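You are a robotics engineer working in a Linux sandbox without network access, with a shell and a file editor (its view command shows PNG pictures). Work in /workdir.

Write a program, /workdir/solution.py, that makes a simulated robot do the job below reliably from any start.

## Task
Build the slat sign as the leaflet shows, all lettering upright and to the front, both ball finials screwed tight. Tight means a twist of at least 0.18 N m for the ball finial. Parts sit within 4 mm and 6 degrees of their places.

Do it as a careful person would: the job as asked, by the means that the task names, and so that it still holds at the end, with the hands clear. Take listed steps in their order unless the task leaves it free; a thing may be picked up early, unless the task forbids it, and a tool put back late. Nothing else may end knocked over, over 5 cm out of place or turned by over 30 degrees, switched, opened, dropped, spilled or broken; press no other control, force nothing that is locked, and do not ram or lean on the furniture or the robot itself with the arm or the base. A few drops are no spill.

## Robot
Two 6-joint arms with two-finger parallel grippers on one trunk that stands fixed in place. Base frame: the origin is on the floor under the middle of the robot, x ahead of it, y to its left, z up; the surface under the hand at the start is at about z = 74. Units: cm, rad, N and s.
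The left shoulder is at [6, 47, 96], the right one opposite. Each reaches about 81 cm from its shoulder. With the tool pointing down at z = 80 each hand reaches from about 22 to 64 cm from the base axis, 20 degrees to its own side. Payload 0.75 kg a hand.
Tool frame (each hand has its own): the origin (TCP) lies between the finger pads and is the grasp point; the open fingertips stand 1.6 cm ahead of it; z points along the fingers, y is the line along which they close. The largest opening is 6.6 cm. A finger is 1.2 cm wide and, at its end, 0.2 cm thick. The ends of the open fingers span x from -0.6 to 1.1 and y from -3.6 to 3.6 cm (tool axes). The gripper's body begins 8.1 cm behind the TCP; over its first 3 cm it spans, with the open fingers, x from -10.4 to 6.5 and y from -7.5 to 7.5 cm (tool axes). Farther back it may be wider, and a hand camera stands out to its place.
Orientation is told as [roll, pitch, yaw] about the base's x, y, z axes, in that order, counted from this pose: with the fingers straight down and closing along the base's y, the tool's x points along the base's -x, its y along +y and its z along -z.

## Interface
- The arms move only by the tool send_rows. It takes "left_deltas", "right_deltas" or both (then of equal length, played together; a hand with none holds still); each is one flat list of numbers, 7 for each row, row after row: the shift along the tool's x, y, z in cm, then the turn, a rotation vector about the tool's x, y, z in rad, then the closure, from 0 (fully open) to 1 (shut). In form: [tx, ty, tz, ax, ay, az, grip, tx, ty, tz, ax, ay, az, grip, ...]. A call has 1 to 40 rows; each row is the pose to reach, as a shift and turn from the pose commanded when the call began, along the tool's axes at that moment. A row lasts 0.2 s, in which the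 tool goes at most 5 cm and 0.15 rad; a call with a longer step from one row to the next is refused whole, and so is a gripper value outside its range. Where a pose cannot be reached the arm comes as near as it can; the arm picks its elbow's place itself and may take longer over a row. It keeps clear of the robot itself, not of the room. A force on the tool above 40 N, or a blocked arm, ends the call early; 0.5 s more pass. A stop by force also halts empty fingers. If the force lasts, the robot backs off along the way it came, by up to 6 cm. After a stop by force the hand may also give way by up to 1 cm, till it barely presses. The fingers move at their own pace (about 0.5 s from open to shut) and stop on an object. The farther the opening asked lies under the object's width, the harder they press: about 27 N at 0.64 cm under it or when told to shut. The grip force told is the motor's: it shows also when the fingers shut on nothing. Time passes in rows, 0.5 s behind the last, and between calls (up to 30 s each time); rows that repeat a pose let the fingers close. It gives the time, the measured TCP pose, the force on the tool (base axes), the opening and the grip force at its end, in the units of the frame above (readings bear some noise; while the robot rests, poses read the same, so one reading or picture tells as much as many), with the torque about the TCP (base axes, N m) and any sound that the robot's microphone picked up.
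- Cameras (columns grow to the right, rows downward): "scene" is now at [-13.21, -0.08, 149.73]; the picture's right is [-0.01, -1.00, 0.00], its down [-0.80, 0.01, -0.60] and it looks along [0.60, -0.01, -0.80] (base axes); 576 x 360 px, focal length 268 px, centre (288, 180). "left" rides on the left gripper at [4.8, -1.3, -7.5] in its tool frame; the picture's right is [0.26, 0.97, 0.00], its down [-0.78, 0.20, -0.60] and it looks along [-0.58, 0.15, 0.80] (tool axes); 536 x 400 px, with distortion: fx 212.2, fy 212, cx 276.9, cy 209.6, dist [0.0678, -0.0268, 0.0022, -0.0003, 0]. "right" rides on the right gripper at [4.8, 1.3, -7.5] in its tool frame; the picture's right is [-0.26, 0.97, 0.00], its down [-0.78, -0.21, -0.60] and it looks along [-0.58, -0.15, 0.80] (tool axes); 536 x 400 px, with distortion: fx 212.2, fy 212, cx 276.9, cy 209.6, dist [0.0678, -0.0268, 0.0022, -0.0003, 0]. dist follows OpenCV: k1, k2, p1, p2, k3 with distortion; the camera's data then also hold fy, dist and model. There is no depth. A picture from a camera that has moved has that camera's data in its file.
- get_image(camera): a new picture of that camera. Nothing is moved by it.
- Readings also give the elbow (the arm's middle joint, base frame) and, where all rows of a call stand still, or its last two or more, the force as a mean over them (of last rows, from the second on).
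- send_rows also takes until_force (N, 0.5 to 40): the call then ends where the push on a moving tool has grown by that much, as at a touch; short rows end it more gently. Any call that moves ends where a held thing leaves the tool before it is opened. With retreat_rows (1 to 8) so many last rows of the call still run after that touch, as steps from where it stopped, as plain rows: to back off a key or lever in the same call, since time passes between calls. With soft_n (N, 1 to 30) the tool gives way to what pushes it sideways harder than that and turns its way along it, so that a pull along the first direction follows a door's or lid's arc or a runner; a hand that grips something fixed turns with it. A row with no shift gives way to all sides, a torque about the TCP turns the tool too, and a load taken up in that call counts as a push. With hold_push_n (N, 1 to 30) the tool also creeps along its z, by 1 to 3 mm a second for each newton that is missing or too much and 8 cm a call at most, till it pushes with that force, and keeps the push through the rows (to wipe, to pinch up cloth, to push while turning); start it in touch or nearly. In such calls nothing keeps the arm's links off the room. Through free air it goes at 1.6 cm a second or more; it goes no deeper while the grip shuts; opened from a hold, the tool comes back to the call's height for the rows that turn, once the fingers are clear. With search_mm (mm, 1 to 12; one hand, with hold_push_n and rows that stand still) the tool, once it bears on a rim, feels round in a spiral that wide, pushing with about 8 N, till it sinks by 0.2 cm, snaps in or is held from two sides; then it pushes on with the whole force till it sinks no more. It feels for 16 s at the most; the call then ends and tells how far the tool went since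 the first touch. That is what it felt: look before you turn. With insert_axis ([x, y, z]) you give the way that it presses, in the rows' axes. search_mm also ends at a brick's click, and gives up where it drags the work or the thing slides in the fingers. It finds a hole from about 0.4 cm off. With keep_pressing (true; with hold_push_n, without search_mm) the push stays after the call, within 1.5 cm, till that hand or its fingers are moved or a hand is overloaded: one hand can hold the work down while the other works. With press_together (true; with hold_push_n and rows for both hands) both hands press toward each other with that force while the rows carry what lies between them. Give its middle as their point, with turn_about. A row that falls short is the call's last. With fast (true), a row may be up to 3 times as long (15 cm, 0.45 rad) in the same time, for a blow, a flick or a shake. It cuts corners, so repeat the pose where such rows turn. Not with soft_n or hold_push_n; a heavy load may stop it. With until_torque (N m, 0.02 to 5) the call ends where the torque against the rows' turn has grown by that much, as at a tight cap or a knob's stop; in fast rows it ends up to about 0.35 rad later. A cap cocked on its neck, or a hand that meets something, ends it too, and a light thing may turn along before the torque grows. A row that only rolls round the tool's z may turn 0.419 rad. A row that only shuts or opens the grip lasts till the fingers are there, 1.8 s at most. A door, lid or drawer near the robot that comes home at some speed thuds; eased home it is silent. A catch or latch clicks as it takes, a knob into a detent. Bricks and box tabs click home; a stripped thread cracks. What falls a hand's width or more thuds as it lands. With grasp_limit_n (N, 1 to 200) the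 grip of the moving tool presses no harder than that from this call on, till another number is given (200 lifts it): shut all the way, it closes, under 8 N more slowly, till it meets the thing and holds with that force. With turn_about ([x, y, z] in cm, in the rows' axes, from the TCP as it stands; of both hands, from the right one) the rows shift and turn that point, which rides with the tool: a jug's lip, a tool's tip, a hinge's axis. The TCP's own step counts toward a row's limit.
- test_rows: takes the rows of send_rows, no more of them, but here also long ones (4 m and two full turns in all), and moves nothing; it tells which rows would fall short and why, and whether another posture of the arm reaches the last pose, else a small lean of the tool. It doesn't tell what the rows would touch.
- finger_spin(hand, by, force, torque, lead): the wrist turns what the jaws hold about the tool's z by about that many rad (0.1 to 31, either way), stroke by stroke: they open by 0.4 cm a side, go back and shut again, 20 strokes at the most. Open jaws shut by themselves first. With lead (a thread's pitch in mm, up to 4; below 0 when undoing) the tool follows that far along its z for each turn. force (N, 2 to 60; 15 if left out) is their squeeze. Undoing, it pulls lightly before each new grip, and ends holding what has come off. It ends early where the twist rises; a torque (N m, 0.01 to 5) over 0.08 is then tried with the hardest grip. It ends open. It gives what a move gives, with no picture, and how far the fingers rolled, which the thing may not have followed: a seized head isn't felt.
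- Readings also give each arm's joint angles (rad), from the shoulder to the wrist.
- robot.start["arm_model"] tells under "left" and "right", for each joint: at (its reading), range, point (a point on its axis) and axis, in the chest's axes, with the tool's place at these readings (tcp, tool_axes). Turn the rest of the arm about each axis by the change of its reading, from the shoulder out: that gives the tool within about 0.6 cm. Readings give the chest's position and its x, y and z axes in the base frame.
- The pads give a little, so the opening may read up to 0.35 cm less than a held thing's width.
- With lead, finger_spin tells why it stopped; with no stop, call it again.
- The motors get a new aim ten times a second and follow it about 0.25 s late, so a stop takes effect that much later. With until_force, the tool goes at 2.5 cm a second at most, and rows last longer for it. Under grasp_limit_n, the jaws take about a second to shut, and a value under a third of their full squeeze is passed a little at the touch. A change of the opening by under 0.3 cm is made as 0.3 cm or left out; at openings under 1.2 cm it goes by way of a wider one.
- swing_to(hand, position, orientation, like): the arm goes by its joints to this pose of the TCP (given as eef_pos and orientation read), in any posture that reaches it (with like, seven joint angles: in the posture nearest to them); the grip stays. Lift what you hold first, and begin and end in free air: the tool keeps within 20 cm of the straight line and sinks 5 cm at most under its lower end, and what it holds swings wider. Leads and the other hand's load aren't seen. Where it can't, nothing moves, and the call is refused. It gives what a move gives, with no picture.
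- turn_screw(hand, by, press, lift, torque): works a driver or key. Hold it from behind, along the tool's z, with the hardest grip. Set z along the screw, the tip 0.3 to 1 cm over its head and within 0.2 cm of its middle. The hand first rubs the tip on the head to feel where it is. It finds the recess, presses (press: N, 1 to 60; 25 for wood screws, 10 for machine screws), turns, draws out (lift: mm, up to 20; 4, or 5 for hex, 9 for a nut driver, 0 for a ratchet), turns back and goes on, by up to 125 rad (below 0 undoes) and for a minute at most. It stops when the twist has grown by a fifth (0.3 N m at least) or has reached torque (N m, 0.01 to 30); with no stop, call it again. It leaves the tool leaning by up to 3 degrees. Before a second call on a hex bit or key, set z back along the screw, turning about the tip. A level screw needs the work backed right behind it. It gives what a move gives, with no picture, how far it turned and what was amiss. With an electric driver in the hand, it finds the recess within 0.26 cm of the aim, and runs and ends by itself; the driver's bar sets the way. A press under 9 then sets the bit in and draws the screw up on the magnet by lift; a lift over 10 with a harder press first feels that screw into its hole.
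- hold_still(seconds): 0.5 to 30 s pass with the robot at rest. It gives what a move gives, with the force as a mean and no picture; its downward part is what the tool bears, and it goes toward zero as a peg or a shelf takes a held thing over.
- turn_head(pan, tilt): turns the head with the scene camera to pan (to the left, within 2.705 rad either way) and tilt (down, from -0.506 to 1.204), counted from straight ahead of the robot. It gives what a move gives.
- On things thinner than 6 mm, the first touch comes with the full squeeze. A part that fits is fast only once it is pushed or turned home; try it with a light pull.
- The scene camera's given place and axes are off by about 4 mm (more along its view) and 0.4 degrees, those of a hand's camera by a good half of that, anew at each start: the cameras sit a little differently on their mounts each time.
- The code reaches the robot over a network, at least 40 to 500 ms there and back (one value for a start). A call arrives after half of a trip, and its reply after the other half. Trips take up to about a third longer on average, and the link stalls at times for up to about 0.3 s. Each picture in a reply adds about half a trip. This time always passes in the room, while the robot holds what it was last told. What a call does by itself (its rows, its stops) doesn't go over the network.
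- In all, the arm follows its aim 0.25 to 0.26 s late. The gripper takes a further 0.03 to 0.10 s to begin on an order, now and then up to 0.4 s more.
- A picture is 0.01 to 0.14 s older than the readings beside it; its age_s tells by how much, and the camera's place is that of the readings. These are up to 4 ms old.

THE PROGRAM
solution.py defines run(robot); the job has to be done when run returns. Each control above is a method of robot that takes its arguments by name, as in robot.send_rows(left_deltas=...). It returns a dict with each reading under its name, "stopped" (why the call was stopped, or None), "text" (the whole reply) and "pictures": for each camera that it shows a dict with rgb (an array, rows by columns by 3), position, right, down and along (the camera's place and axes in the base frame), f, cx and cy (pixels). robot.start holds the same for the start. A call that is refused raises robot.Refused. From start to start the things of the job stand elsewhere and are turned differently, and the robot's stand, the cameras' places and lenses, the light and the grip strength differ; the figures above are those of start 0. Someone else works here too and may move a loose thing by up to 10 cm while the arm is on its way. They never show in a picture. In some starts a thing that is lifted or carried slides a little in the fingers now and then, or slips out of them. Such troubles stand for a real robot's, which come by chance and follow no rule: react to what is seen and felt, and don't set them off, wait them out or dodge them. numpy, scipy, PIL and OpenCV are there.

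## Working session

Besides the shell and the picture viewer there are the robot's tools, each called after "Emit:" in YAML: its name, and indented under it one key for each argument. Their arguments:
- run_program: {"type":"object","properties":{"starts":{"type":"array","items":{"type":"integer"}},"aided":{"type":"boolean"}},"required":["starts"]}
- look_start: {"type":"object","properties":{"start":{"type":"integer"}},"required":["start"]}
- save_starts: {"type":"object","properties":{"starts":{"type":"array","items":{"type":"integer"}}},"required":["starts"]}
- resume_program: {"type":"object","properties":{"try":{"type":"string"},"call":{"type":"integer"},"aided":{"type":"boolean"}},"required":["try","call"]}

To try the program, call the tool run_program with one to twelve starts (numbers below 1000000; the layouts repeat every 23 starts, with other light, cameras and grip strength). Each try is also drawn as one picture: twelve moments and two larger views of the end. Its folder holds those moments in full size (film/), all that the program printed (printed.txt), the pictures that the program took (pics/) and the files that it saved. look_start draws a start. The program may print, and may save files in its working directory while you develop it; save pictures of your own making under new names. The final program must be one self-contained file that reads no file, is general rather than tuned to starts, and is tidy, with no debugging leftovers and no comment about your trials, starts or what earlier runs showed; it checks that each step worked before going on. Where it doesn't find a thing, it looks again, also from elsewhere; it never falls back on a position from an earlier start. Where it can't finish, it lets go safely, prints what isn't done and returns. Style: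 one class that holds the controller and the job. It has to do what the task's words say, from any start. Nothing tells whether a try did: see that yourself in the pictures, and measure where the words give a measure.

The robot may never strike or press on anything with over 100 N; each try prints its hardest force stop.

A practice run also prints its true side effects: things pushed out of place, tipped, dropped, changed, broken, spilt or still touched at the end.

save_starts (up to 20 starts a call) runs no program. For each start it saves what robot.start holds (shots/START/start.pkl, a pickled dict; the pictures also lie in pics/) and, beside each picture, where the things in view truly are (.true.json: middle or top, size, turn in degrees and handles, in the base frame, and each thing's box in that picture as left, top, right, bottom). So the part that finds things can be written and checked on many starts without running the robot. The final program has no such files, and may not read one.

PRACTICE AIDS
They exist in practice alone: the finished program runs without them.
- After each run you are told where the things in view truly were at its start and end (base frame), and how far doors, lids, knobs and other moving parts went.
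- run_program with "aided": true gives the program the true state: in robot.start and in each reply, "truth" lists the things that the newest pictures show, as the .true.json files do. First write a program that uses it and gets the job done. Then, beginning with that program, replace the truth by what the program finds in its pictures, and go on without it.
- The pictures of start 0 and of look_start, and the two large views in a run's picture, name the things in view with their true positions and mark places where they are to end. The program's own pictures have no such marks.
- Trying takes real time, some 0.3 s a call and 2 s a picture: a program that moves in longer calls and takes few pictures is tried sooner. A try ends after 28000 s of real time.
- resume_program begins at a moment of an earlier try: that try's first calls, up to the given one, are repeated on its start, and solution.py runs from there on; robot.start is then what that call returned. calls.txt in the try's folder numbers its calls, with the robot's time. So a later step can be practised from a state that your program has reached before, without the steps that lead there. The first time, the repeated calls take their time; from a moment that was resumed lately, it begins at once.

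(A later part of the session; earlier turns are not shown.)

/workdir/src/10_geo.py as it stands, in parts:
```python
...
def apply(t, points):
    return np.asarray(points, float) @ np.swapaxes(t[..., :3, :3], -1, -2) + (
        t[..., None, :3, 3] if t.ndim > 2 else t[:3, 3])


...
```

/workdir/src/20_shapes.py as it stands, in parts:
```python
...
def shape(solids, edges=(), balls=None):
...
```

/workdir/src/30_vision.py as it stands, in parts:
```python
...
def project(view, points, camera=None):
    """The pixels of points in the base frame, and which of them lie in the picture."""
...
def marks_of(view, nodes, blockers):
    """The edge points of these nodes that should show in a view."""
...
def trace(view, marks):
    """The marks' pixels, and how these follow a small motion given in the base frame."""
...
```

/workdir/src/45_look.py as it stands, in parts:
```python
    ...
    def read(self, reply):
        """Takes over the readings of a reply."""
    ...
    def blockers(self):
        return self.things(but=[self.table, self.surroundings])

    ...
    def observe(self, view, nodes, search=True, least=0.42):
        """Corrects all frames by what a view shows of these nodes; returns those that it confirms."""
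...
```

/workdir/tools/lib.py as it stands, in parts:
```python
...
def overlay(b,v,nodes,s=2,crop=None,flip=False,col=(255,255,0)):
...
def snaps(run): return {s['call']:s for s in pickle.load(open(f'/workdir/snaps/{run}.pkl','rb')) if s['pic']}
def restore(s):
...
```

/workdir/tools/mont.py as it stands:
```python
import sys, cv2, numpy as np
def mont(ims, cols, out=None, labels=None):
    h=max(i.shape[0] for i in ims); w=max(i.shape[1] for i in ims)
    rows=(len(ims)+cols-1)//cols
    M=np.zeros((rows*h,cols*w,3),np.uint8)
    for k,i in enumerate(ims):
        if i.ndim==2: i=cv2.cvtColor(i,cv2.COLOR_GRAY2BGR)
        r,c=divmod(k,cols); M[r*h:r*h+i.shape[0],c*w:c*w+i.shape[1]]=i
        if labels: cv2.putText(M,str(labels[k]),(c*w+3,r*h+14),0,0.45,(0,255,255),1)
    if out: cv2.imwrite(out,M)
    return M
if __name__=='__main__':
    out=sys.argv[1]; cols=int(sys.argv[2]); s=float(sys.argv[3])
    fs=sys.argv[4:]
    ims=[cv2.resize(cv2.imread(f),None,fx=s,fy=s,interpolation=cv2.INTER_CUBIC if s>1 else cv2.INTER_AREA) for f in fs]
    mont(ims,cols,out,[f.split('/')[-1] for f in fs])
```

```bash
cd /workdir && cat src/50_move.py src/25_holds.py
```

```text
    # --------------------------------------------------------------------------------- moving

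    def posture(self, arm, tools):
        """The joint readings at which the hand truly is at these poses."""
        return joints_for(arm.side, inv(arm.base.world) @ tools @ inv(arm.hand.rest)) - arm.offsets

    def clearance(self, arm, q, ignore=(), width=None):
        """How much room the arm and its load have in each of these postures."""
        frames = arm.base.world @ chain(arm.side, np.reshape(q, (-1, 6)) + arm.offsets)
        spare = np.array([0, 0, 0, 1])
        half = (arm.width if width is None else width) / 2
        balls = [finger.shape.balls + (0, side * half, 0, 0)
                 for finger, side in zip(arm.fingers, (1, -1))]
        balls.append(arm.hand.shape.balls + 0.3 * spare)
        if arm.held and not among(arm.held, ignore):
            load = arm.held.shape.balls
            balls.append(np.c_[apply(inv(arm.hand.world) @ arm.held.world, load[:, :3]), load[:, 3]])
        balls, forearm = np.concatenate(balls), arm.links[1].shape.balls + spare
        points = np.concatenate([apply(frames[:, 6], balls[:, :3]),
                                 apply(frames[:, 2], forearm[:, :3])], 1)
        room = np.minimum(gaps(points, self.things([*arm.body, *arm.other.body, arm.held, *ignore])),
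                          gaps(points, [n for n in arm.other.body if not among(n, ignore)]) - 1.5)
        return (room - np.r_[balls[:, 3], forearm[:, 3]]).min(1)

    def choose(self, arm, paths, costs, need=0.1, enough=1.0, count=1, stretch=0.0, **options):
        """The cheapest of these joint paths that are in reach and have room, as {index: cost}."""
        reach = leeway(paths).min(1) + stretch
        costs = costs + 600 * np.maximum(0.2 - reach, 0) ** 2
        order = np.flatnonzero((reach > 0) & (np.abs(np.diff(paths, axis=1)) < 0.6).all((1, 2)))
        order, totals = order[np.argsort(costs[order])], {}
        for batch in np.array_split(order, len(order) // 60 + 1):
            if not len(batch) or (np.array([*totals.values()]) <= costs[batch[0]]).sum() >= count:
                break
            room = self.clearance(arm, paths[batch], **options).reshape(len(batch), -1).min(1)
            totals.update({i: costs[i] + 10 * max(1 - r / enough, 0)
                           for i, r in zip(batch, room) if r > need})
        return {i: totals[i] for i in sorted(totals, key=totals.get)[:count]}

    def route(self, arm, goal):
        """Joint postures that lead to a goal through free air, or None."""
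        ends = np.array([arm.q, goal])
        tools = (arm.base.world @ chain(arm.side, ends + arm.offsets))[:, 6]
        ups, backs = grid([0, 5, 12, 22], [0, 5, 12])
        lifts = self.posture(arm, shift(z=ups[1:]) @ tools[:, None] @ shift(z=-backs[1:]))
        strays = (ends[0] + self.random.random((120, 1)) * (ends[1] - ends[0])
                  + self.random.normal(size=(120, 6)) * (0.3, 0.3, 0.3, 0.4, 0.4, 0.5)
                  - (0, 0.25, 0.1, 0, 0, 0))
        stops = np.concatenate([lifts.reshape(-1, 6), strays])
        stops = stops[leeway(stops) > 0]
        stops = np.concatenate([ends, stops[self.clearance(arm, stops) > 1.5]])
        spans = length((stops[:, None] - stops) * LEVERS)
        tight = self.clearance(arm, ends)

        def free(a, b):
            way = np.linspace(stops[a], stops[b], int(spans[a, b] / 1.2) + 2)
            need = (tight + 0.12 * length((way[:, None] - ends) * LEVERS)).min(1).clip(max=2) - 0.15
            return all((self.clearance(arm, way[k]) > need[k]).all()
                       for k in (slice(len(way) // 2 % 5, None, 5), slice(None)))

        queue, done = [(0.0, 0.0, [0])], set()
        for _ in range(1500):
            while queue and queue[0][2][-1] in done:
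                heapq.heappop(queue)
            if not queue:
                break
            _, cost, way = heapq.heappop(queue)
            if len(way) == 1 or free(*way[-2:]):
                if way[-1] == 1:
                    return stops[way]
                done.add(way[-1])
                for stop in set(range(len(stops))) - done:
                    total = cost + spans[way[-1], stop] + 3
                    heapq.heappush(queue, (total + 1.3 * spans[stop, 1], total, way + [stop]))
        return None

    def send(self, arm, aims, **options):
        """Commands these poses, seen from the shoulder; tells whether nothing stopped the arm."""
        require(leeway(joints_for(arm.side, aims)).min() > -0.07, "a move is out of reach")
        rows = [arm.aim]
        for aim in aims:
            step = length(twist(inv(rows[-1]) @ aim).reshape(2, 3)) / (4.5, 0.14)
            rows += list(between(rows[-1], aim, np.linspace(0, 1, int(step.max()) + 2)[1:]))
        for batch in np.array_split(rows[1:], len(rows) // 40 + 1):
            deltas = np.c_[twist(inv(arm.aim) @ batch), np.full(len(batch), arm.closure)]
            self.read(self.robot.send_rows(**{arm.name + "_deltas": deltas.ravel().tolist()}, **options))
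            arm.aim = chain(arm.side, arm.q)[6] if self.reply["stopped"] else batch[-1]
            if arm.held and arm.width < arm.hold.width / 2:
                self.lose(arm)
            if self.reply["stopped"]:
                return False
        return True

    def lose(self, arm):
        """Breaks off when a part has slipped out. Near its former place, it may have dropped back."""
        part, arm.held = arm.held, None
        parent, rest = part.home
        if parent and length((parent.world @ rest - part.world)[:2, 3]) < 2:
            self.put(part, rest, [0.3, 0.1, 0.1, 0.1, 0.02, 0.02], parent)
        else:
            self.put(part, part.world, 0)
            part.known = False
        raise RuntimeError(f"the {part.name} slipped out")

    def aims(self, arm, q, heading=None, force=0 * Z, point=TIP):
        """The poses to command for these joint angles, with sag and friction made good.

        The joints are to move with this heading, and a point in the tool's frame is to bear a force.
        """
        frames = arm.base.world @ chain(arm.side, q + arm.offsets)
        moment = np.cross(apply(frames[..., 6, :, :], [point])[..., 0, :], force)
        wrench = np.concatenate([force + 0 * moment, moment], -1)
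        lead = GIVE * np.einsum("...ja,...a->...j", joint_screws(arm.side, frames), wrench) / 100
        heading = np.clip(lead / 0.003, -1, 1) if heading is None else heading
        lead += arm.drag[:, 0] + heading * arm.drag[:, 1] - sag(arm.side, q)
        return chain(arm.side, q + lead)[..., 6, :, :]

    def follow(self, arm, way, pace=2.6, force=0 * Z):
        """Moves through these postures, `pace` cm a row, with the fingertips bearing this force."""
        start = arm.q
        way = np.concatenate([[start], np.reshape(way, (-1, 6))])
        marks = np.r_[0, np.cumsum(length(np.diff(way, axis=0) * LEVERS) + 1e-9)]
        shares = np.linspace(0, 1, int(1.25 * marks[-1] / pace) + 2)
        shares = np.interp(np.r_[shares, 1], [0, 0.12, 0.85, 1], [0, 0.06, 0.94, 1])
        path = np.stack([np.interp(shares * marks[-1], marks, joint) for joint in way.T], 1)
        steps = np.diff(path, axis=0)
        steps[-1] = steps[-2]
        heading = np.clip(steps * len(steps) / 0.003, -1, 1)
        done = self.send(arm, self.aims(arm, path[1:], heading, force))
        if done and not force.any():
            self.learn_drag(arm, start, heading[-1], arm.aim)
        return done

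    def slide(self, arm, step, point=None, pace=0.5, free=True):
        """Shifts a point that rides with the hand; returns by how much it fell short.

        The aim is not turned, which keeps the wrist steady. A joint stays put till its aim leaves
        a band of friction, so the aims are sought at which such joints take the point there.
        """
        point = arm.hand.world[:3, 3] if point is None else point
        start, local = arm.q, apply(inv(arm.joints.world), point)
        count = int(length(step) / pace) + 1
        steps = np.outer(np.r_[1:count + 1, count] / count, step)
        aims = pose(arm.aim[:3, 3] + steps, arm.aim[:3, :3])
        lag = sag(arm.side, joints_for(arm.side, aims)) - arm.drag[:, 0]
        for _ in range(50):
            rests = joints_for(arm.side, aims) + lag
            q = np.clip(start, rests - arm.drag[:, 1], rests + arm.drag[:, 1])
            tools = arm.base.world @ chain(arm.side, q + arm.offsets)[:, 6]
            aims[:, :3, 3] += 0.7 * np.clip(point + steps - apply(tools, [local])[:, 0], -0.3, 0.3)
        eased = pose(self.aims(arm, q[-1], 0)[:3, 3], arm.aim[:3, :3])
        if self.send(arm, np.array([*aims, aims[-1], aims[-1], eased]) if free else aims) and free:
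            self.learn_drag(arm, start, np.sign(arm.q - start), aims[-1])
        return point + step - apply(arm.joints.world, local)

    def learn_drag(self, arm, start, heading, aim):
        """Updates each joint's steady lag and its band of friction after a move through free air."""
        change = min(1.0, length(arm.q - start) / 0.6)
        arm.drag_cov += np.diag([1.5e-3, 1e-3]) ** 2 * (change + 0.1)
        lags = joints_for(arm.side, aim) + sag(arm.side, arm.q) - arm.q
        for j, (steady, band) in enumerate(arm.drag):
            slid = abs(arm.q[j] - start[j]) > 0.003 and abs(heading[j]) > 0.9
            if slid or abs(lags[j] - steady) > band:
                row = np.array([1, np.sign(heading[j] if slid else lags[j] - steady)])
                gain = arm.drag_cov[j] @ row / (row @ arm.drag_cov[j] @ row + 2e-3 ** 2)
                arm.drag[j] += gain * np.clip(lags[j] - row @ arm.drag[j], -0.008, 0.008)
                arm.drag_cov[j] -= np.outer(gain, row @ arm.drag_cov[j])
        arm.drag[:, 1] = arm.drag[:, 1].clip(0.5 * STICKING, 2 * STICKING)

    def press(self, arm, force, point=None):
        """Draws the aim ahead till a point on the hand bears this force; returns how it moved."""
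        point = apply(arm.hand.world, TIP) if point is None else point
        local = apply(inv(arm.joints.world), point)
        aim = self.aims(arm, arm.q, None, force, local)
        self.send(arm, between(arm.aim, aim, [0.3, 0.6, 0.85, 1, 1]))
        return apply(arm.joints.world, local) - point

    def steer(self, arm, tool, pace=1.0):
        """Moves the hand straight to a pose."""
        way = self.posture(arm, between(arm.hand.world, tool, np.linspace(0, 1, 9)[1:]))
        return self.follow(arm, way, pace)

    def settle(self, arm, node, goal, points, within=0.05, tilt=0.03, tries=8):
        """Brings the hand, or the part in it, to a pose in free air; mostly these points of it count.

        It returns how far they stay off sideways.
        """
        for left in range(tries, -1, -1):
            places = apply(node.world, points)
            misses = apply(goal, points) - places
            step, sideways = misses.mean(0), length(misses[:, :2]).max()
            turned = (length(twist(inv(node.world) @ goal)[3:]) > tilt * (1 + 0.3 * (tries - left))
                      or length((misses - step)[:, :2]).max() > 0.9 * within)
            if not left or (not turned and sideways < within and abs(step[2]) < 3 * within):
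                return sideways
            if turned and left > 2:
                self.steer(arm, goal @ inv(node.world) @ arm.hand.world)
            else:
                self.slide(arm, step, places.mean(0))

    def roll(self, arm, angle):
        """Turns the wrist alone, about the tool's z; tells whether nothing stopped it."""
        angles = np.linspace(0, angle, int(abs(angle) / 0.4) + 2)[1:]
        rows = np.outer(angles, np.eye(7)[5]) + arm.closure * np.eye(7)[6]
        self.read(self.robot.send_rows(**{arm.name + "_deltas": rows.ravel().tolist()}))
        arm.aim = chain(arm.side, arm.q)[6] if self.reply["stopped"] else arm.aim @ turn(Z, angle)
        return not self.reply["stopped"]

    def travel(self, arm, goal):
        """Goes to a posture by a free way; tells whether it got there."""
        way = self.route(arm, goal) if leeway(goal) > -0.04 else None
        return way is not None and self.follow(arm, way[1:])

    def park(self, arm):
        """Draws an arm back to its own side, out of the head's view of the work."""
        goal = self.posture(arm, pose((24, 52 * arm.side, 107), DOWN))
        return length(goal - arm.q) < 0.15 or self.travel(arm, goal)

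    def anchor(self, arm, place):
        """Sends an arm to a place by its joints, which also makes its commanded pose known."""
        self.read(self.robot.swing_to(hand=arm.name, position=list(place), orientation=[0, 0, 0]))
        arm.aim = inv(arm.shoulder) @ pose(place, DOWN)

    def grip(self, arm, width):
        """Sets the fingers' opening; 0 shuts them with full force."""
        arm.closure = 1 - width / OPEN
        rows = [0.0] * 6 + [arm.closure]
        self.read(self.robot.send_rows(**{arm.name + "_deltas": rows * 2}))


def holds_of(width, opening, lift, xs, zs, sides, leans, tilts=0, pads=TIP, base=np.eye(4),
             lengthwise=False):
    """Ways to take a part, each as three tool poses in its frame that lead up to the grasp.

    A point between the pads ends at (x, z) over a base, and the hand leans about the line along
    which they close. It comes from above, or lengthwise. It may also be tilted across that line
    for the take; the part then turns with the pads.
    """
    x, z, yaw, lean, tilt = grid(xs, zs, np.arange(sides) * 2 * np.pi / sides,
                                 np.multiply(leans, DEG), np.multiply(tilts, DEG))
    places, backs = base @ turn(Z, yaw) @ shift(x, 0, z), shift(z=[4.5, 2, 0])
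    hands = (leaning(0, lean) @ inv(pose(pads)))[:, None]
    ways = hands @ inv(backs) if lengthwise else backs @ hands
    return SimpleNamespace(
        width=width + 0 * x, opening=opening + 0 * x, lift=lift + 0 * x, yaw=yaw, lean=lean,
        held=places[:, None] @ ways, taken=(places @ turn(X, tilt))[:, None] @ ways,
        cost=0.5 * np.abs(x - np.mean(xs)) + 4 * np.abs(lean) + 30 * np.abs(tilt))


def post_holds():
    """A post is held from beside, by two faces or by two corners."""
    holds = holds_of(2.4, 5.4, 4, 0.7, [6, 8, 10, 12], 8, range(40, 91, 5), lengthwise=True)
    corners = np.abs(np.sin(2 * holds.yaw))
    holds.width *= 1 + 0.41 * corners
    holds.cost += corners * (30 - 19 * holds.lean)
    return holds


def some(holds, which):
    return SimpleNamespace(**{name: values[which] for name, values in vars(holds).items()})


def stances(form, turns):
    """The poses in which a shape, turned in these ways, rests on the middle of a floor."""
    points = apply(turns, form.points)
    low, high = points.min(1), points.max(1)
    return pose(-(low + high * (1, 1, 0)) * (0.5, 0.5, 1)) @ turns


def hauled(place, hole, step):
    """Where the foot (x, y, yaw) gets to when a hole is drawn by a short step, given as x + iy.

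    The far end trails. Pushing it ahead is less sure, which the second result puts a price on.
    """
    along = hole * np.exp(1j * place[..., 2])
    swing = np.angle(POST_X + 11.5 + step / along)
    middle = place[..., 0] + 1j * place[..., 1] + step + POST_X * along * (1 - np.exp(1j * swing))
    return (np.stack([middle.real, middle.imag, place[..., 2] + swing], -1),
            np.minimum((step / along).real, 0) ** 2 / 4)


def unrest(places):
    """What it costs to leave the foot at these places."""
    off = np.concatenate([places[..., :2] - SITE[:2], wrap(places[..., 2:] - SITE[2])], -1)
    return length(off / (1.5, 0.7, 3.5 * DEG)) ** 2


def charted(table, places):
    """Reads a table over the foot's places."""
    cells = (places - CHART_CORNER) / CHART_CELL
    cells[..., 2] %= table.shape[2] - 1
    return map_coordinates(table, np.moveaxis(cells, -1, 0), order=1, cval=500)
```

```bash
cd /workdir && cat tools/lib.py tools/replay.py tmp/e8.py; cat src/30_vision.py
```

```text
import sys,pickle,json,glob,time,os; sys.path.insert(0,'/workdir/tools')
from mont import mont
exec(compile(''.join(open(f).read() for f in sorted(glob.glob('/workdir/src/*.py'))),'solution','exec'))
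np.set_printoptions(precision=2,suppress=True,linewidth=200)
def survey(s):
    return pickle.load(open(glob.glob(f'/workdir/runs/00[89]_start{s}')[0]+'/log.pkl','rb'))
def truthpose(t): return upright(t['centre'][0],t['centre'][1],t['foot_top_z'][0],t['yaw']*DEG)
class Replay:
    Refused=KeyError
    def n(s): return 0
    def __init__(s,start): s.start=start; s.pic=None
    def get_image(s,camera): return {'pictures':{camera:s.pic}}
def overlay(b,v,nodes,s=2,crop=None,flip=False,col=(255,255,0)):
    im=cv2.resize(v.rgb[:,:,::-1].astype(np.uint8),None,fx=s,fy=s,interpolation=cv2.INTER_CUBIC)
    nodes=[n for n in nodes if len(n.shape.edges) and all(l.known for l in lineage(n))]
    m=marks_of(v,nodes,b.blockers())
    if len(m.owner):
        for p in trace(v,m)[0]: cv2.circle(im,tuple((((p+.5)*s-.5)*16).astype(int)),6,col,-1,cv2.LINE_AA,4)
    if crop is not None:
        x0,y0,x1,y1=[int(c*s) for c in crop]; im=im[max(y0,0):y1,max(x0,0):x1]
    return im[::-1,::-1].copy() if flip else im
def wire(b,v,nodes,im,s=1,col=(0,255,0)):
    for n in nodes:
        P=n.shape.points
        for k in range(0,len(P)-7,8):
            B=apply(n.world,P[k:k+8])
            for i,j in [(0,1),(0,2),(0,4),(1,3),(1,5),(2,3),(2,6),(3,7),(4,5),(4,6),(5,7),(6,7)]:
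                px,ok=project(v,np.linspace(B[i],B[j],30))
                for a,c,o in zip(px,px[1:],ok&np.roll(ok,-1)):
                    if o: cv2.line(im,tuple((((a+.5)*s-.5)*16).astype(int)),tuple((((c+.5)*s-.5)*16).astype(int)),col,1,cv2.LINE_AA,4)
    return im
def from_survey(s):
    L=survey(s); st=dict(L[0]['last']); s0=pickle.load(open('/workdir/shots/0/start.pkl','rb'))
    R=Replay(s0); b=SignBuilder(R); b.read(L[0]['last']); R.pic=L[0]['pic']
    return b,b.picture(),L[0]['reply']['truth']

def topview(b,title='',sc=3.0,extra=()):
    im=np.full((int(72*sc),int(104*sc),3),255,np.uint8)
    P=lambda p:np.c_[(50-p[:,1])*sc,(84-p[:,0])*sc].astype(np.int32)
    for sd in(1,-1): cv2.circle(im,tuple(P(np.array([[6,47*sd]]))[0]),int(55*sc),(220,220,220))
    cv2.line(im,*map(tuple,P(np.array([[18.5,60],[18.5,-60]]))),(0,0,0))
    for n in b.things(but=[b.table,b.nodes[index(b.table,b.nodes)+1],b.surroundings,*b.left.body,*b.right.body]):
        col={'foot':(0,60,140),'cross rail':(0,160,220),'finial':(255,0,255)}.get(n.name,(120,120,120))
        cv2.polylines(im,[cv2.convexHull(P(apply(n.world,n.shape.points)))],True,col,1,cv2.LINE_AA)
    cv2.line(im,*map(tuple,P(apply(b.foot.world,[[-7,-4.3,0],[7,-4.3,0]]))),(0,0,255),2)
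    for T in extra: cv2.polylines(im,[cv2.convexHull(P(apply(T,b.foot.shape.points)))],True,(0,180,0),1,cv2.LINE_AA); cv2.line(im,*map(tuple,P(apply(T,[[-7,-4.3,0],[7,-4.3,0]]))),(0,100,0),1)
    cv2.putText(im,str(title),(2,12),0,.45,(0,0,0)); return im
def layout(k):
    K=pickle.load(open('/workdir/tmp/layouts.pkl','rb'))[k]
    b=SignBuilder(Replay(pickle.load(open('/workdir/shots/0/start.pkl','rb'))))
    for name,T in K.items():
        n=b.finials[int(name[1])] if name in('f0','f1') else getattr(b,name,None)
        if n is not None and T is not None and np.ndim(T)==2 and T[2,3]>1: b.lay(n,T,.5)
    for a in b.arms: a.q=b.posture(a,pose((24,52*a.side,107),DOWN))
    b.surroundings.shape=surroundings_shape(b.slat_rack.world[1,3]+11); b.refresh(); return b,K["s"]
def tile(ims,c):
    ims=ims+[np.full_like(ims[0],255)]*(-len(ims)%c); return np.vstack([np.hstack(ims[i:i+c]) for i in range(0,len(ims),c)])
def xyt(T): return np.r_[T[:3,3],yaw_of(T)/DEG]
def load(run,tag):
    n,d=pickle.load(open(glob.glob(f'/workdir/runs/{run}*')[0]+f'/cp_{tag}.pkl','rb'))
    b=SignBuilder(Replay(pickle.load(open('/workdir/shots/0/start.pkl','rb')))); views=[a.view for a in b.arms]; b.__dict__.update(d)
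    for a,v in zip(b.arms,views): v.camera=a.camera; a.view=v
    return b
import zlib
_B=[None]
def snaps(run): return {s['call']:s for s in pickle.load(open(f'/workdir/snaps/{run}.pkl','rb')) if s['pic']}
def restore(s):
    if _B[0] is None: _B[0]=SignBuilder(Replay(pickle.load(open('/workdir/shots/0/start.pkl','rb'))))
    b=_B[0]; N=b.nodes; g=lambda i:None if i is None else N[i]
    for n,(name,rest,p,known,col) in zip(N,s['state']): n.name,n.rest,n.parent,n.known,n.colour=name,rest.copy(),g(p),known,col
    k=6*len(s['state']); b.cov=np.frombuffer(zlib.decompress(s['cov'])).reshape(k,k).copy()
    for a,(q,o,w,h,lens) in zip(b.arms,s['arms']): a.q,a.offsets,a.width,a.held,a.lens=q.copy(),o.copy(),w,g(h),lens
    for k,v in s['lists'].items(): setattr(b,k,[N[i] for i in v])
    b.refresh(); p,=s['pic'].values()
    return b,view_of({**p,'rgb':cv2.imdecode(p['rgb'],1)},N[s['cam']]),[N[i] for i in s['nodes']]
_load=load
def load(run,tag):
    b=_load(run,tag); fix(b); return b
def fix(b):
    f=SignBuilder(Replay(pickle.load(open('/workdir/shots/0/start.pkl','rb'))))
    for old,new in zip(b.nodes,f.nodes):
        if old.name!='other kits': old.shape=new.shape
        for k,v in new.__dict__.items():
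            if k in('holds','probes','stances') or not hasattr(old,k): setattr(old,k,v)
    b.racks=[b.post_rack,b.slat_rack,b.spacer_rack,b.star_rack]
    for a in b.arms: a.hold=getattr(a,'hold',None)
def logof(run): return pickle.load(open(f'/workdir/runs/{run}/log.pkl','rb'))
def dec(r):
    r=dict(r)
    if r.get('pictures'): r['pictures']={c:{**p,'rgb':cv2.imdecode(p['rgb'],1) if p['rgb'].ndim<3 else p['rgb']} for c,p in r['pictures'].items()}
    return r

def save(*a): pass
"""replay.py RUN [LAST]: replays a whole-try run offline with its own code, and stores the state before each observe in snaps/RUN.pkl"""
import sys,pickle,os,numpy as np,cv2,zlib,tempfile
run=sys.argv[1]; last=int(sys.argv[2]) if len(sys.argv)>2 else 10**9
d='/workdir/runs/'+run; L=pickle.load(open(d+'/log.pkl','rb')); G={}
os.chdir(tempfile.mkdtemp()); exec(compile(open(d+'/solution.py').read(),'sol','exec'),G)
G['save']=lambda *a:None
class End(Exception): pass
class R:
    replay=True; start=L[0][2]; Refused=RuntimeError; k=0; skips=0; truth={}
    def n(s): return s.k
    def __getattr__(s,name):
        def call(**kw):
            s.k+=1
            if s.k>=len(L) or s.k>last: raise End
            while name=='get_image' and L[s.k][0]=='send_rows': b.read(L[s.k][2]); s.k+=1; s.skips+=1
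            if name=='send_rows' and L[s.k][0]=='get_image': s.k-=1; s.skips+=1; return b.reply
            n,k,r=L[s.k]
            if name=='get_image' and kw['camera']!=k['camera']: print('diverged cam',s.k); raise End
            if n!=name: print('diverged',s.k,n,name); raise End
            r=dict(r)
            if r.get('pictures'): r['pictures']={c:{**p,'rgb':cv2.imdecode(p['rgb'],1)} for c,p in r['pictures'].items()}
            return r
        return call
r=R(); tag=sys.argv[3] if len(sys.argv)>3 else None
b=G['load'](r,run,tag) if tag else G['SignBuilder'](r)
if tag: r.k=r.base; b.reply=L[r.k][2]
S=[]; inner=b.observe
ix=lambda n: None if n is None else [m is n for m in b.nodes].index(True)
def observe(view,nodes,search=True,**kw):
    if search and r.k:
        S.append(dict(call=r.k,pic=L[r.k][2]['pictures'] if L[r.k][0]=='get_image' else None,cam=ix(view.camera),nodes=[ix(n) for n in nodes],
          state=[(n.name,n.rest.copy(),ix(n.parent),n.known,n.colour) for n in b.nodes],cov=zlib.compress(b.cov.tobytes(),1),
          arms=[(a.q.copy(),a.offsets.copy(),a.width,ix(a.held),a.lens) for a in b.arms],lists={k:[ix(n) for n in getattr(b,k)] for k in('slats','stars','finials','built')}))
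    return inner(view,nodes,search,**kw)
b.observe=observe
try:
    if not tag: b.work()
    else: b.assemble()
except (End,RuntimeError) as e: print('end',r.k,repr(e))
pickle.dump(S,open(f'/workdir/snaps/{run}.pkl','wb')); print(run,len(S),'skips',r.skips)
exec(open('/workdir/tools/lib.py').read())
import builtins
def test(run,calls=None,ims=None):
    S=snaps(run); t=time.process_time(); n=0
    for c in S:
        if calls and c not in calls: continue
        b,v,N=restore(S[c]); n+=1
        globals()['print']=lambda *a: builtins.print(run[4:],c,[n.name[:4] for n in N],*[' '.join(map(str,x)) if isinstance(x,list) else x for x in a[1:]])
        b.observe(v,N)
        if ims is not None: ims.append(overlay(b,v,N,1.5))
    builtins.print(run,n,'%.1f s each'%((time.process_time()-t)/n))
if __name__=='__main__':
    I=[]
    test('040_start1',[254,256,260,262,267,269,275,284,312],I); test('040_start8',[173,175,178,187],I); test('040_start2',[149,153,158,180],I)
    mont([I[k] for k in (2,3,4,5,7,8,11,14,16)],3,'tmp/m.png')
# ---------------------------------------------------------------------------------------------
# Pictures.

def view_of(picture, camera):
    rgb = np.asarray(picture["rgb"], np.float32)
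    return SimpleNamespace(
        camera=camera, rgb=rgb, image=cv2.GaussianBlur(rgb, (0, 0), 0.6), oriented=None, tints=None,
        size=np.array(rgb.shape[1::-1]), dist=np.array(picture.get("dist", np.zeros(5)), float),
        focal=np.array([picture["f"], picture.get("fy", picture["f"])]),
        centre=np.array([picture["cx"], picture["cy"]]) - 0.5)


def camera_pose(picture):
    axes = np.array([picture["right"], picture["down"], picture["along"]]).T
    return pose(picture["position"], Rotation.from_matrix(axes).as_matrix())


def project(view, points, camera=None):
    """The pixels of points in the base frame, and which of them lie in the picture."""
    local = apply(inv(view.camera.world if camera is None else camera), points)
    x, y = np.moveaxis(local[..., :2] / np.maximum(local[..., 2:], 1e-3), -1, 0)
    k1, k2, p1, p2, k3 = view.dist
    ahead = (local[..., 2] > 1) & (x * x + y * y < 2.8)
    r = np.minimum(x * x + y * y, 2.8)
    gain = 1 + r * (k1 + r * (k2 + r * k3))
    bent = np.stack([x * gain + 2 * p1 * x * y + p2 * (r + 2 * x * x),
                     y * gain + 2 * p2 * x * y + p1 * (r + 2 * y * y)], -1)
    pixels = np.clip(bent * view.focal + view.centre, -3000, 3000)
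    return pixels, ahead & (pixels > 3).all(-1) & (pixels < view.size - 4).all(-1)


def sample(image, pixels):
    table = np.asarray(pixels, np.float32).reshape(len(pixels), -1, 2)
    values = cv2.remap(image, table, None, cv2.INTER_LINEAR, borderMode=cv2.BORDER_REPLICATE)
    return values.reshape(pixels.shape[:-1] + image.shape[2:])


def hidden(eye, points, nodes):
    """Which points lie behind a solid of these nodes."""
    out = np.zeros(len(points), bool)
    for node in nodes:
        back = inv(node.world)
        start, form = apply(back, eye), node.shape
        rays = apply(back, points) - start
        share = np.clip(rays @ (form.middle - start) / (rays * rays).sum(1), 0, 1)
        near = ~out & (length(start + share[:, None] * rays - form.middle) < form.radius)
        if near.any():
            rate = rays[near] @ form.planes[:, :3].T
            gap = form.planes[:, :3] @ start + form.planes[:, 3] + 0.01
            cross = -gap / np.where(np.abs(rate) < 1e-9, 1e-9, rate)
            firsts = np.cumsum([0] + form.counts[:-1])
            enter = np.maximum.reduceat(np.where(rate <= -1e-9, cross, 0), firsts, 1)
            leave = np.minimum.reduceat(np.where(rate > -1e-9, cross, 9), firsts, 1)
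            reach = 1 - 0.03 / length(rays[near])[:, None]
            out[near] = ((enter > 0) & (enter < np.minimum(leave, reach))).any(1)
    return out


def marks_of(view, nodes, blockers):
    """The edge points of these nodes that should show in a view."""
    edges = np.concatenate([node.shape.edges for node in nodes])
    owner = np.repeat(np.arange(len(nodes)), [len(node.shape.edges) for node in nodes])
    worlds = np.array([node.world for node in nodes])[owner]
    turned = np.einsum("nab,nkb->nka", worlds[:, :3, :3], edges[:, :5])
    points, eye = turned[:, 0] + worlds[:, :3, 3], view.camera.world[:3, 3]
    facing = np.einsum("na,nfa->nf", unit(eye - points), turned[:, 2:4])
    smooth = edges[:, 5, 1] > 0
    pixels, shown = project(view, points)
    shown &= np.where(smooth, facing.prod(1) < 0, facing.max(1) > 0.03)
    shown[shown] = ~hidden(eye, points[shown], blockers)
    along, darker = (project(view, points + 0.01 * turned[:, k])[0] - pixels for k in (1, 4))
    normals = unit(along) @ np.array([[0.0, 1], [-1, 0]])
    weights = np.minimum(1, length(along) * 100 * edges[:, 5, 0] / 3)
    weights *= np.where(smooth, 1, np.clip(np.abs(facing).min(1) / 0.2, 0.15, 1))
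    totals = np.bincount(owner, weights * shown, len(nodes))
    variances = (0.6 ** 2 + (0.025 * view.focal[0] / length(points - eye)) ** 2) * (1 + totals / 60)[owner]
    return SimpleNamespace(
        nodes=nodes, owner=owner[shown], local=edges[shown, 0], normals=normals[shown],
        weights=weights[shown], totals=totals, trust=(weights / variances)[shown],
        dark=np.sign((darker * normals).sum(1).round(6))[shown])


def trace(view, marks):
    """The marks' pixels, and how these follow a small motion given in the base frame."""
    worlds = np.array([node.world for node in marks.nodes])[marks.owner]
    points = np.einsum("nab,nb->na", worlds[:, :3, :3], marks.local) + worlds[:, :3, 3]
    pixels = project(view, points + 0.01 * np.array([0 * X, X, Y, Z])[:, None])[0]
    slope = np.moveaxis(pixels[1:] - pixels[0], 0, -1) * 100
    return pixels[0], np.concatenate([slope, np.cross(points[:, None], slope)], -1)


def edges_near(view, pixels, marks, radius):
    """How far along each mark's normal the likeliest edge lies, and its strength from 0 to 1."""
    steps = np.arange(-radius - 1, radius + 1.01, 0.5)
    line = pixels[:, None] + steps[:, None] * marks.normals[:, None]
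    aside = marks.normals[:, None, ::-1] * (1, -1)
    profile = sum(sample(view.image, line + k * aside) for k in (-1, 0, 1)) / 3
    slope = profile[:, 2:] - profile[:, :-2]
    size = length(slope) * (slope.sum(2) * marks.dark[:, None] <= 0)
    mid, before, after = size[:, 1:-1], size[:, :-2], size[:, 2:]
    contrast = mid / np.sqrt(profile[:, 2:-2].mean(2) / 100 + 0.1)
    merit = np.where((mid >= before) & (mid > after), contrast / (contrast + 12), 0)
    best = (merit * np.exp(-0.7 * (steps[2:-2] / radius) ** 2)).argmax(1)
    pick = np.arange(len(best)), best
    bend = np.minimum(before[pick] + after[pick] - 2 * mid[pick], -1e-6)
    offsets = steps[2:-2][best] + 0.25 * np.clip((before[pick] - after[pick]) / bend, -1, 1)
    return offsets, np.clip((contrast[pick] - 2.5) / 7, 0, 1) * (merit[pick] > 0)


def oriented(view, blur):
    """Edge strength across each of 12 directions, spread by this many pixels."""
    if view.oriented is None:
        gx, gy = (cv2.Sobel(view.image, cv2.CV_32F, *d, scale=1 / 8) for d in ((1, 0), (0, 1)))
        gain = 1 / (view.image.mean(2) / 100 + 0.1)
        xx, xy, yy = ((a * b).sum(2) * gain for a, b in ((gx, gx), (gx, gy), (gy, gy)))
        across = [np.maximum(c * c * xx + 2 * c * s * xy + s * s * yy, 0)
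                  for c, s in ring(1, 24, start=0)[:12].astype(np.float32)]
        view.oriented = [a / (a + 60) * (a / (xx + yy + 1e-3)) ** 6 for a in across]
    width = 2 * int(5 * blur) + 1
    return [np.pad(cv2.GaussianBlur(m, (0, 0), blur) - 0.5 * cv2.blur(m, (width, width)), 1)
            for m in view.oriented]


def best_mixes(view, pixels, normals, modes, keep=4):
    """The likeliest mixes of the ways in which marks may be displaced, each of variance 1.

    The search begins on a coarse grid and narrows round its best points.
    """
    sizes = np.sqrt((modes ** 2).sum(1).mean(0)) + 1e-6
    bins = np.rint(np.arctan2(normals[:, 1], normals[:, 0]) * 12 / np.pi).astype(int) % 12
    step = 1.5
    while np.prod(2 * np.rint(3.3 * sizes / step) + 1) > 150000:
        step *= 1.5
    shifts = step * np.stack(grid(*(np.arange(-n, n + 1) for n in np.rint(3.3 * sizes / step))), 1)
    while True:
        shifts = shifts[length(shifts / sizes) < 4]
        mixes, maps = np.float32(shifts / sizes), oriented(view, 0.55 * step)
        scores = np.zeros(len(mixes))
        for pixel, mode, k in zip(np.float32(pixels + 1.5), np.float32(modes), bins):
            u, v = (mode @ mixes.T + pixel[:, None]).astype(int)
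            scores += maps[k][v.clip(0, view.size[1] + 1), u.clip(0, view.size[0] + 1)]
        scores = scores / len(pixels) - 0.003 / step * length(mixes) ** 2
        peaks, least = [], scores.max() - 0.4 * abs(scores.max())
        while len(peaks) < (keep if step < 2 else 25) and scores.max() >= least:
            peaks.append(shifts[scores.argmax()])
            scores[length(shifts - peaks[-1]) < 2.1 * step] = -np.inf
        if step < 2:
            return np.array(peaks) / sizes
        step /= 1.5
        around = np.stack(grid(*([-1, 0, 1] if size > step / 5 else [0] for size in sizes)), 1)
        shifts = (np.array(peaks)[:, None] + step * around).reshape(-1, len(sizes))


def likeness(tints, colour):
    """How well tints match a colour, from 0 to 1."""
    margins = np.minimum(tints - TINTS[colour][0], TINTS[colour][1] - tints) / (0.3, 0.08, 0.08)
    return np.clip(margins + 0.5, 0, 1).prod(-1)


def spots(colour, weight, xs, ys, zs):
    """Places on a thing that have a colour (its own if None), or with a weight below 0 have not."""
    points = np.stack(grid(xs, ys, zs), 1)
    return [(point, colour, weight / len(points)) for point in points]


def probes_of(part, stance):
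    """The coloured spots by which a part shows in a stance; for a fallen one they follow its shape."""
    if stance[2, 2] > 0.99:
        return [(apply(stance, point), colour, weight) for point, colour, weight in part.probes]
    steps = 0.6 * np.arange(-24, 25)
    points = np.stack(grid(steps, steps, apply(stance, part.shape.middle)[2]), 1)
    depths = gaps(points, [SimpleNamespace(shape=part.shape, world=stance)])
    return [(point, part.probes[0][1], weight / chosen.sum())
            for chosen, weight in ((depths < -0.1, 1), (np.abs(depths - 1.3) < 0.3, -0.8))
            for point in points[chosen]]


def likely_places(view, probes, middle, reach, yaws, keep):
    """The (match, x, y, yaw) at which the coloured spots of a thing on the table match a view best.

    A spot may be allowed several colours; each of them then counts up to its even share.
    """
    cell = 0.4
    pad = int(max(length(point[:2]) for point, _, _ in probes) / cell) + 2
    xs, ys = (m + cell * np.arange(-n - pad, n + pad + 1)
              for m, n in zip(middle, (np.array(reach) / cell).astype(int)))
    rows, columns = len(xs) - 2 * pad, len(ys) - 2 * pad
    levels = {}
    for height in {point[2] for point, _, _ in probes}:
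        pixels, shown = project(view, np.stack(grid(xs, ys, TABLE + height), 1))
        tints = sample(view.tints, pixels.reshape(len(xs), len(ys), 2))
        levels[height] = np.where(shown.reshape(len(xs), -1, 1), tints, 9)
    total, most = np.zeros((len(yaws), rows, columns), np.float32), 0
    for colour in sorted({colour for _, colours, _ in probes for colour in colours}):
        own = [probe for probe in probes if colour in probe[1]]
        maps = {z: np.float32(likeness(levels[z], colour)) for z in {point[2] for point, _, _ in own}}
        share = sum(max(weight, 0) / len(colours) for _, colours, weight in own)
        for sums, axes in zip(total, rot(np.outer(yaws, Z))):
            score = np.zeros_like(sums)
            for point, _, weight in own:
                i, j = np.rint(axes @ point / cell)[:2].astype(int) + pad
                score += weight * maps[point[2]][i:i + rows, j:j + columns]
            sums += np.minimum(score, share)
        most += share
    best, out = total.max(0) / most, []
    for _ in range(keep):
        i, j = np.unravel_index(best.argmax(), best.shape)
        out.append((best[i, j], xs[i + pad], ys[j + pad], yaws[total[:, i, j].argmax()]))
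        best[max(i - 4, 0):i + 5, max(j - 4, 0):j + 5] = -1
    return out


def gaps(points, nodes):
    """About how far each point is from the nearest solid of these nodes; below 0 inside."""
    flat = points.reshape(-1, 3).astype(np.float32)
    out = np.full(len(flat), FAR, np.float32)
    for node in nodes:
        form, back = node.shape, inv(node.world).astype(np.float32)
        near = length(flat - apply(node.world, form.middle).astype(np.float32)) < form.radius + FAR
        if near.any():
            planes = form.planes.astype(np.float32) @ back
            heights = planes[:, :3] @ flat[near].T + planes[:, 3:]
            solids = np.split(heights, np.cumsum(form.counts[:-1]))
            out[near] = np.minimum(out[near], np.min([s.max(0) for s in solids], 0))
    return out.reshape(points.shape[:-1])


def lineage(node):
    return [node] + lineage(node.parent) if node else []


def among(node, nodes):
    return any(node is other for other in nodes)


def index(node, nodes):
    return [node is other for other in nodes].index(True)
```

```bash
cd /workdir && (timeout 550 python tools/replay.py 041_start1 520 & timeout 550 python tools/replay.py 041_start7 545; wait)
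```

```text
end 546 End()
041_start7 132 skips 0
end 521 End()
041_start1 116 skips 0
```

```bash
cd /workdir && cat > tmp/z1.py <<'E'
exec(open('/workdir/tools/lib.py').read())
print=lambda *a:None
import builtins
def zoom(b,v,N,part,s=5,pad=25,col=(255,255,0)):
    px=project(v,apply(part.world,part.shape.points))[0]; lo,hi=px.min(0)-pad,px.max(0)+pad
    keep=v.rgb; v.rgb=(255*(keep/255)**.55); im=overlay(b,v,N,s,(*lo,*hi),col=col); v.rgb=keep
    return im
if __name__=='__main__':
    S=snaps('041_start1'); I=[]
    for c in (316,324):
        b,v,N=restore(S[c]); I.append(zoom(b,v,N,N[0]))
        b.observe(v,N); I.append(zoom(b,v,N,N[0]))
    w=max(i.shape[1] for i in I); cv2.imwrite('tmp/m.png',np.vstack([np.pad(i,((0,4),(0,w-i.shape[1]),(0,0))) for i in I]))
E
python tmp/z1.py
```

```text
(no output)
```

View /workdir/tmp/m.png

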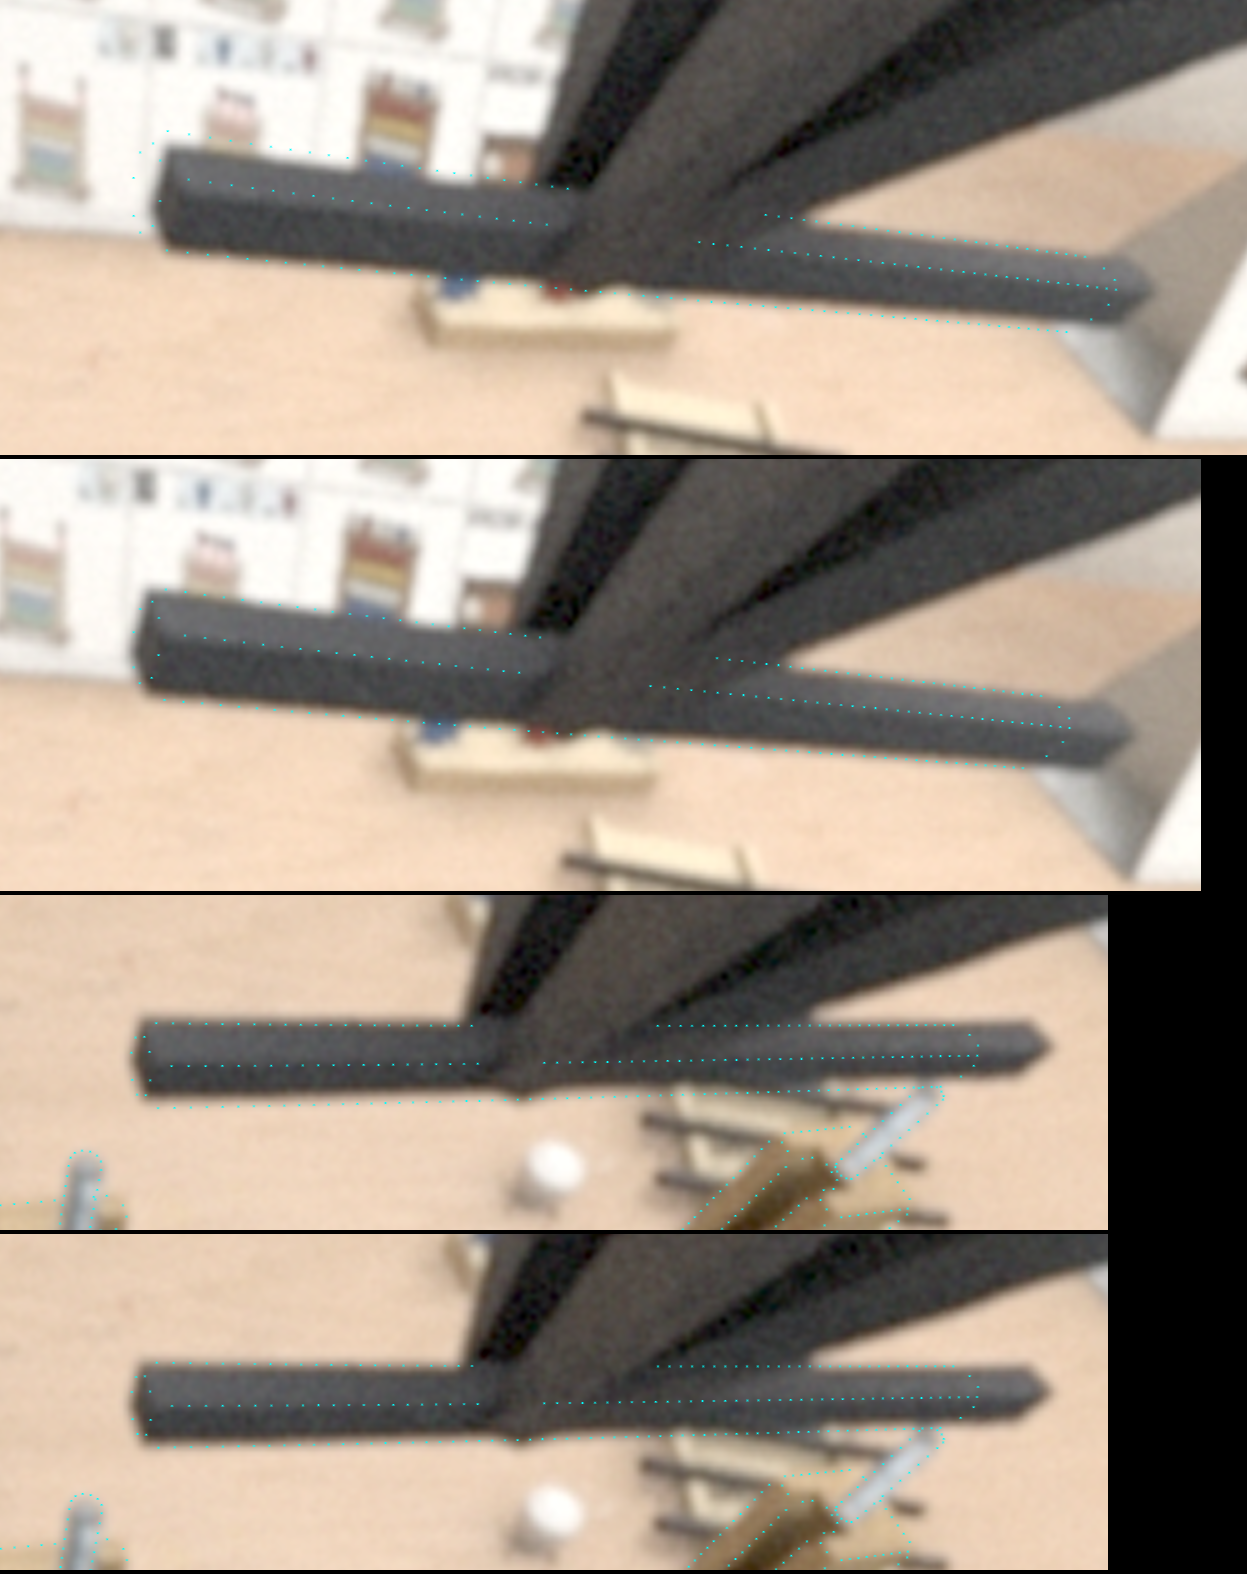

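```bash
cd /workdir && cat > tmp/z2.py <<'E'
exec(open('/workdir/tools/lib.py').read())
import builtins
S=snaps('041_start1')
b,v,N=restore(S[316])
px=project(v,apply(N[0].world,N[0].shape.points))[0]; print(px.round(1))
m=marks_of(v,[N[0]],b.blockers()); P=trace(v,m)[0]
for x in (px[:,0].min()+25, px[:,0].min()+50, px[:,0].max()-20):
    x=int(x); near=P[np.abs(P[:,0]-x)<2]; y0=int(near[:,1].min())-6; y1=int(near[:,1].max())+7
    col=v.rgb[y0:y1,x-1:x+2].mean((1,2))
    print(x,'model',np.sort(near[:,1]).round(1)-y0); print(col.astype(int))
E
python tmp/z2.py
```

```text
[[269.2  98.8]
 [273.3  84.4]
 [265.4  89.2]
 [269.2  74.7]
 [455.  115.7]
 [464.9 107.2]
 [449.2 109.2]
 [458.7 100.7]]
290 model [ 6.9 15.7 29.9]
[196 201 191 174 157 148 150 154 140 104  69  53  53  52  51  51  54  53  40  29  23  25  26  24  23  25  25  23  25  42  85 136 172 184 184 186]
315 model [ 6.2  6.7 14.8 28.4]
[114 124 145 152 137 105  83  74  65  54  50  48  48  47  48  51  46  34  26  23  22  25  26  28  28  27  24  41  86 142 180 191 192 190 188]
444 model [ 6.6  6.9 12.7 13.  22.7 22.8]
[151 150 149 146 146 140 118  88  69  63  64  61  55  45  36  34  32  32  31  31  47  89 134 163 175 175 178 182 183]
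```

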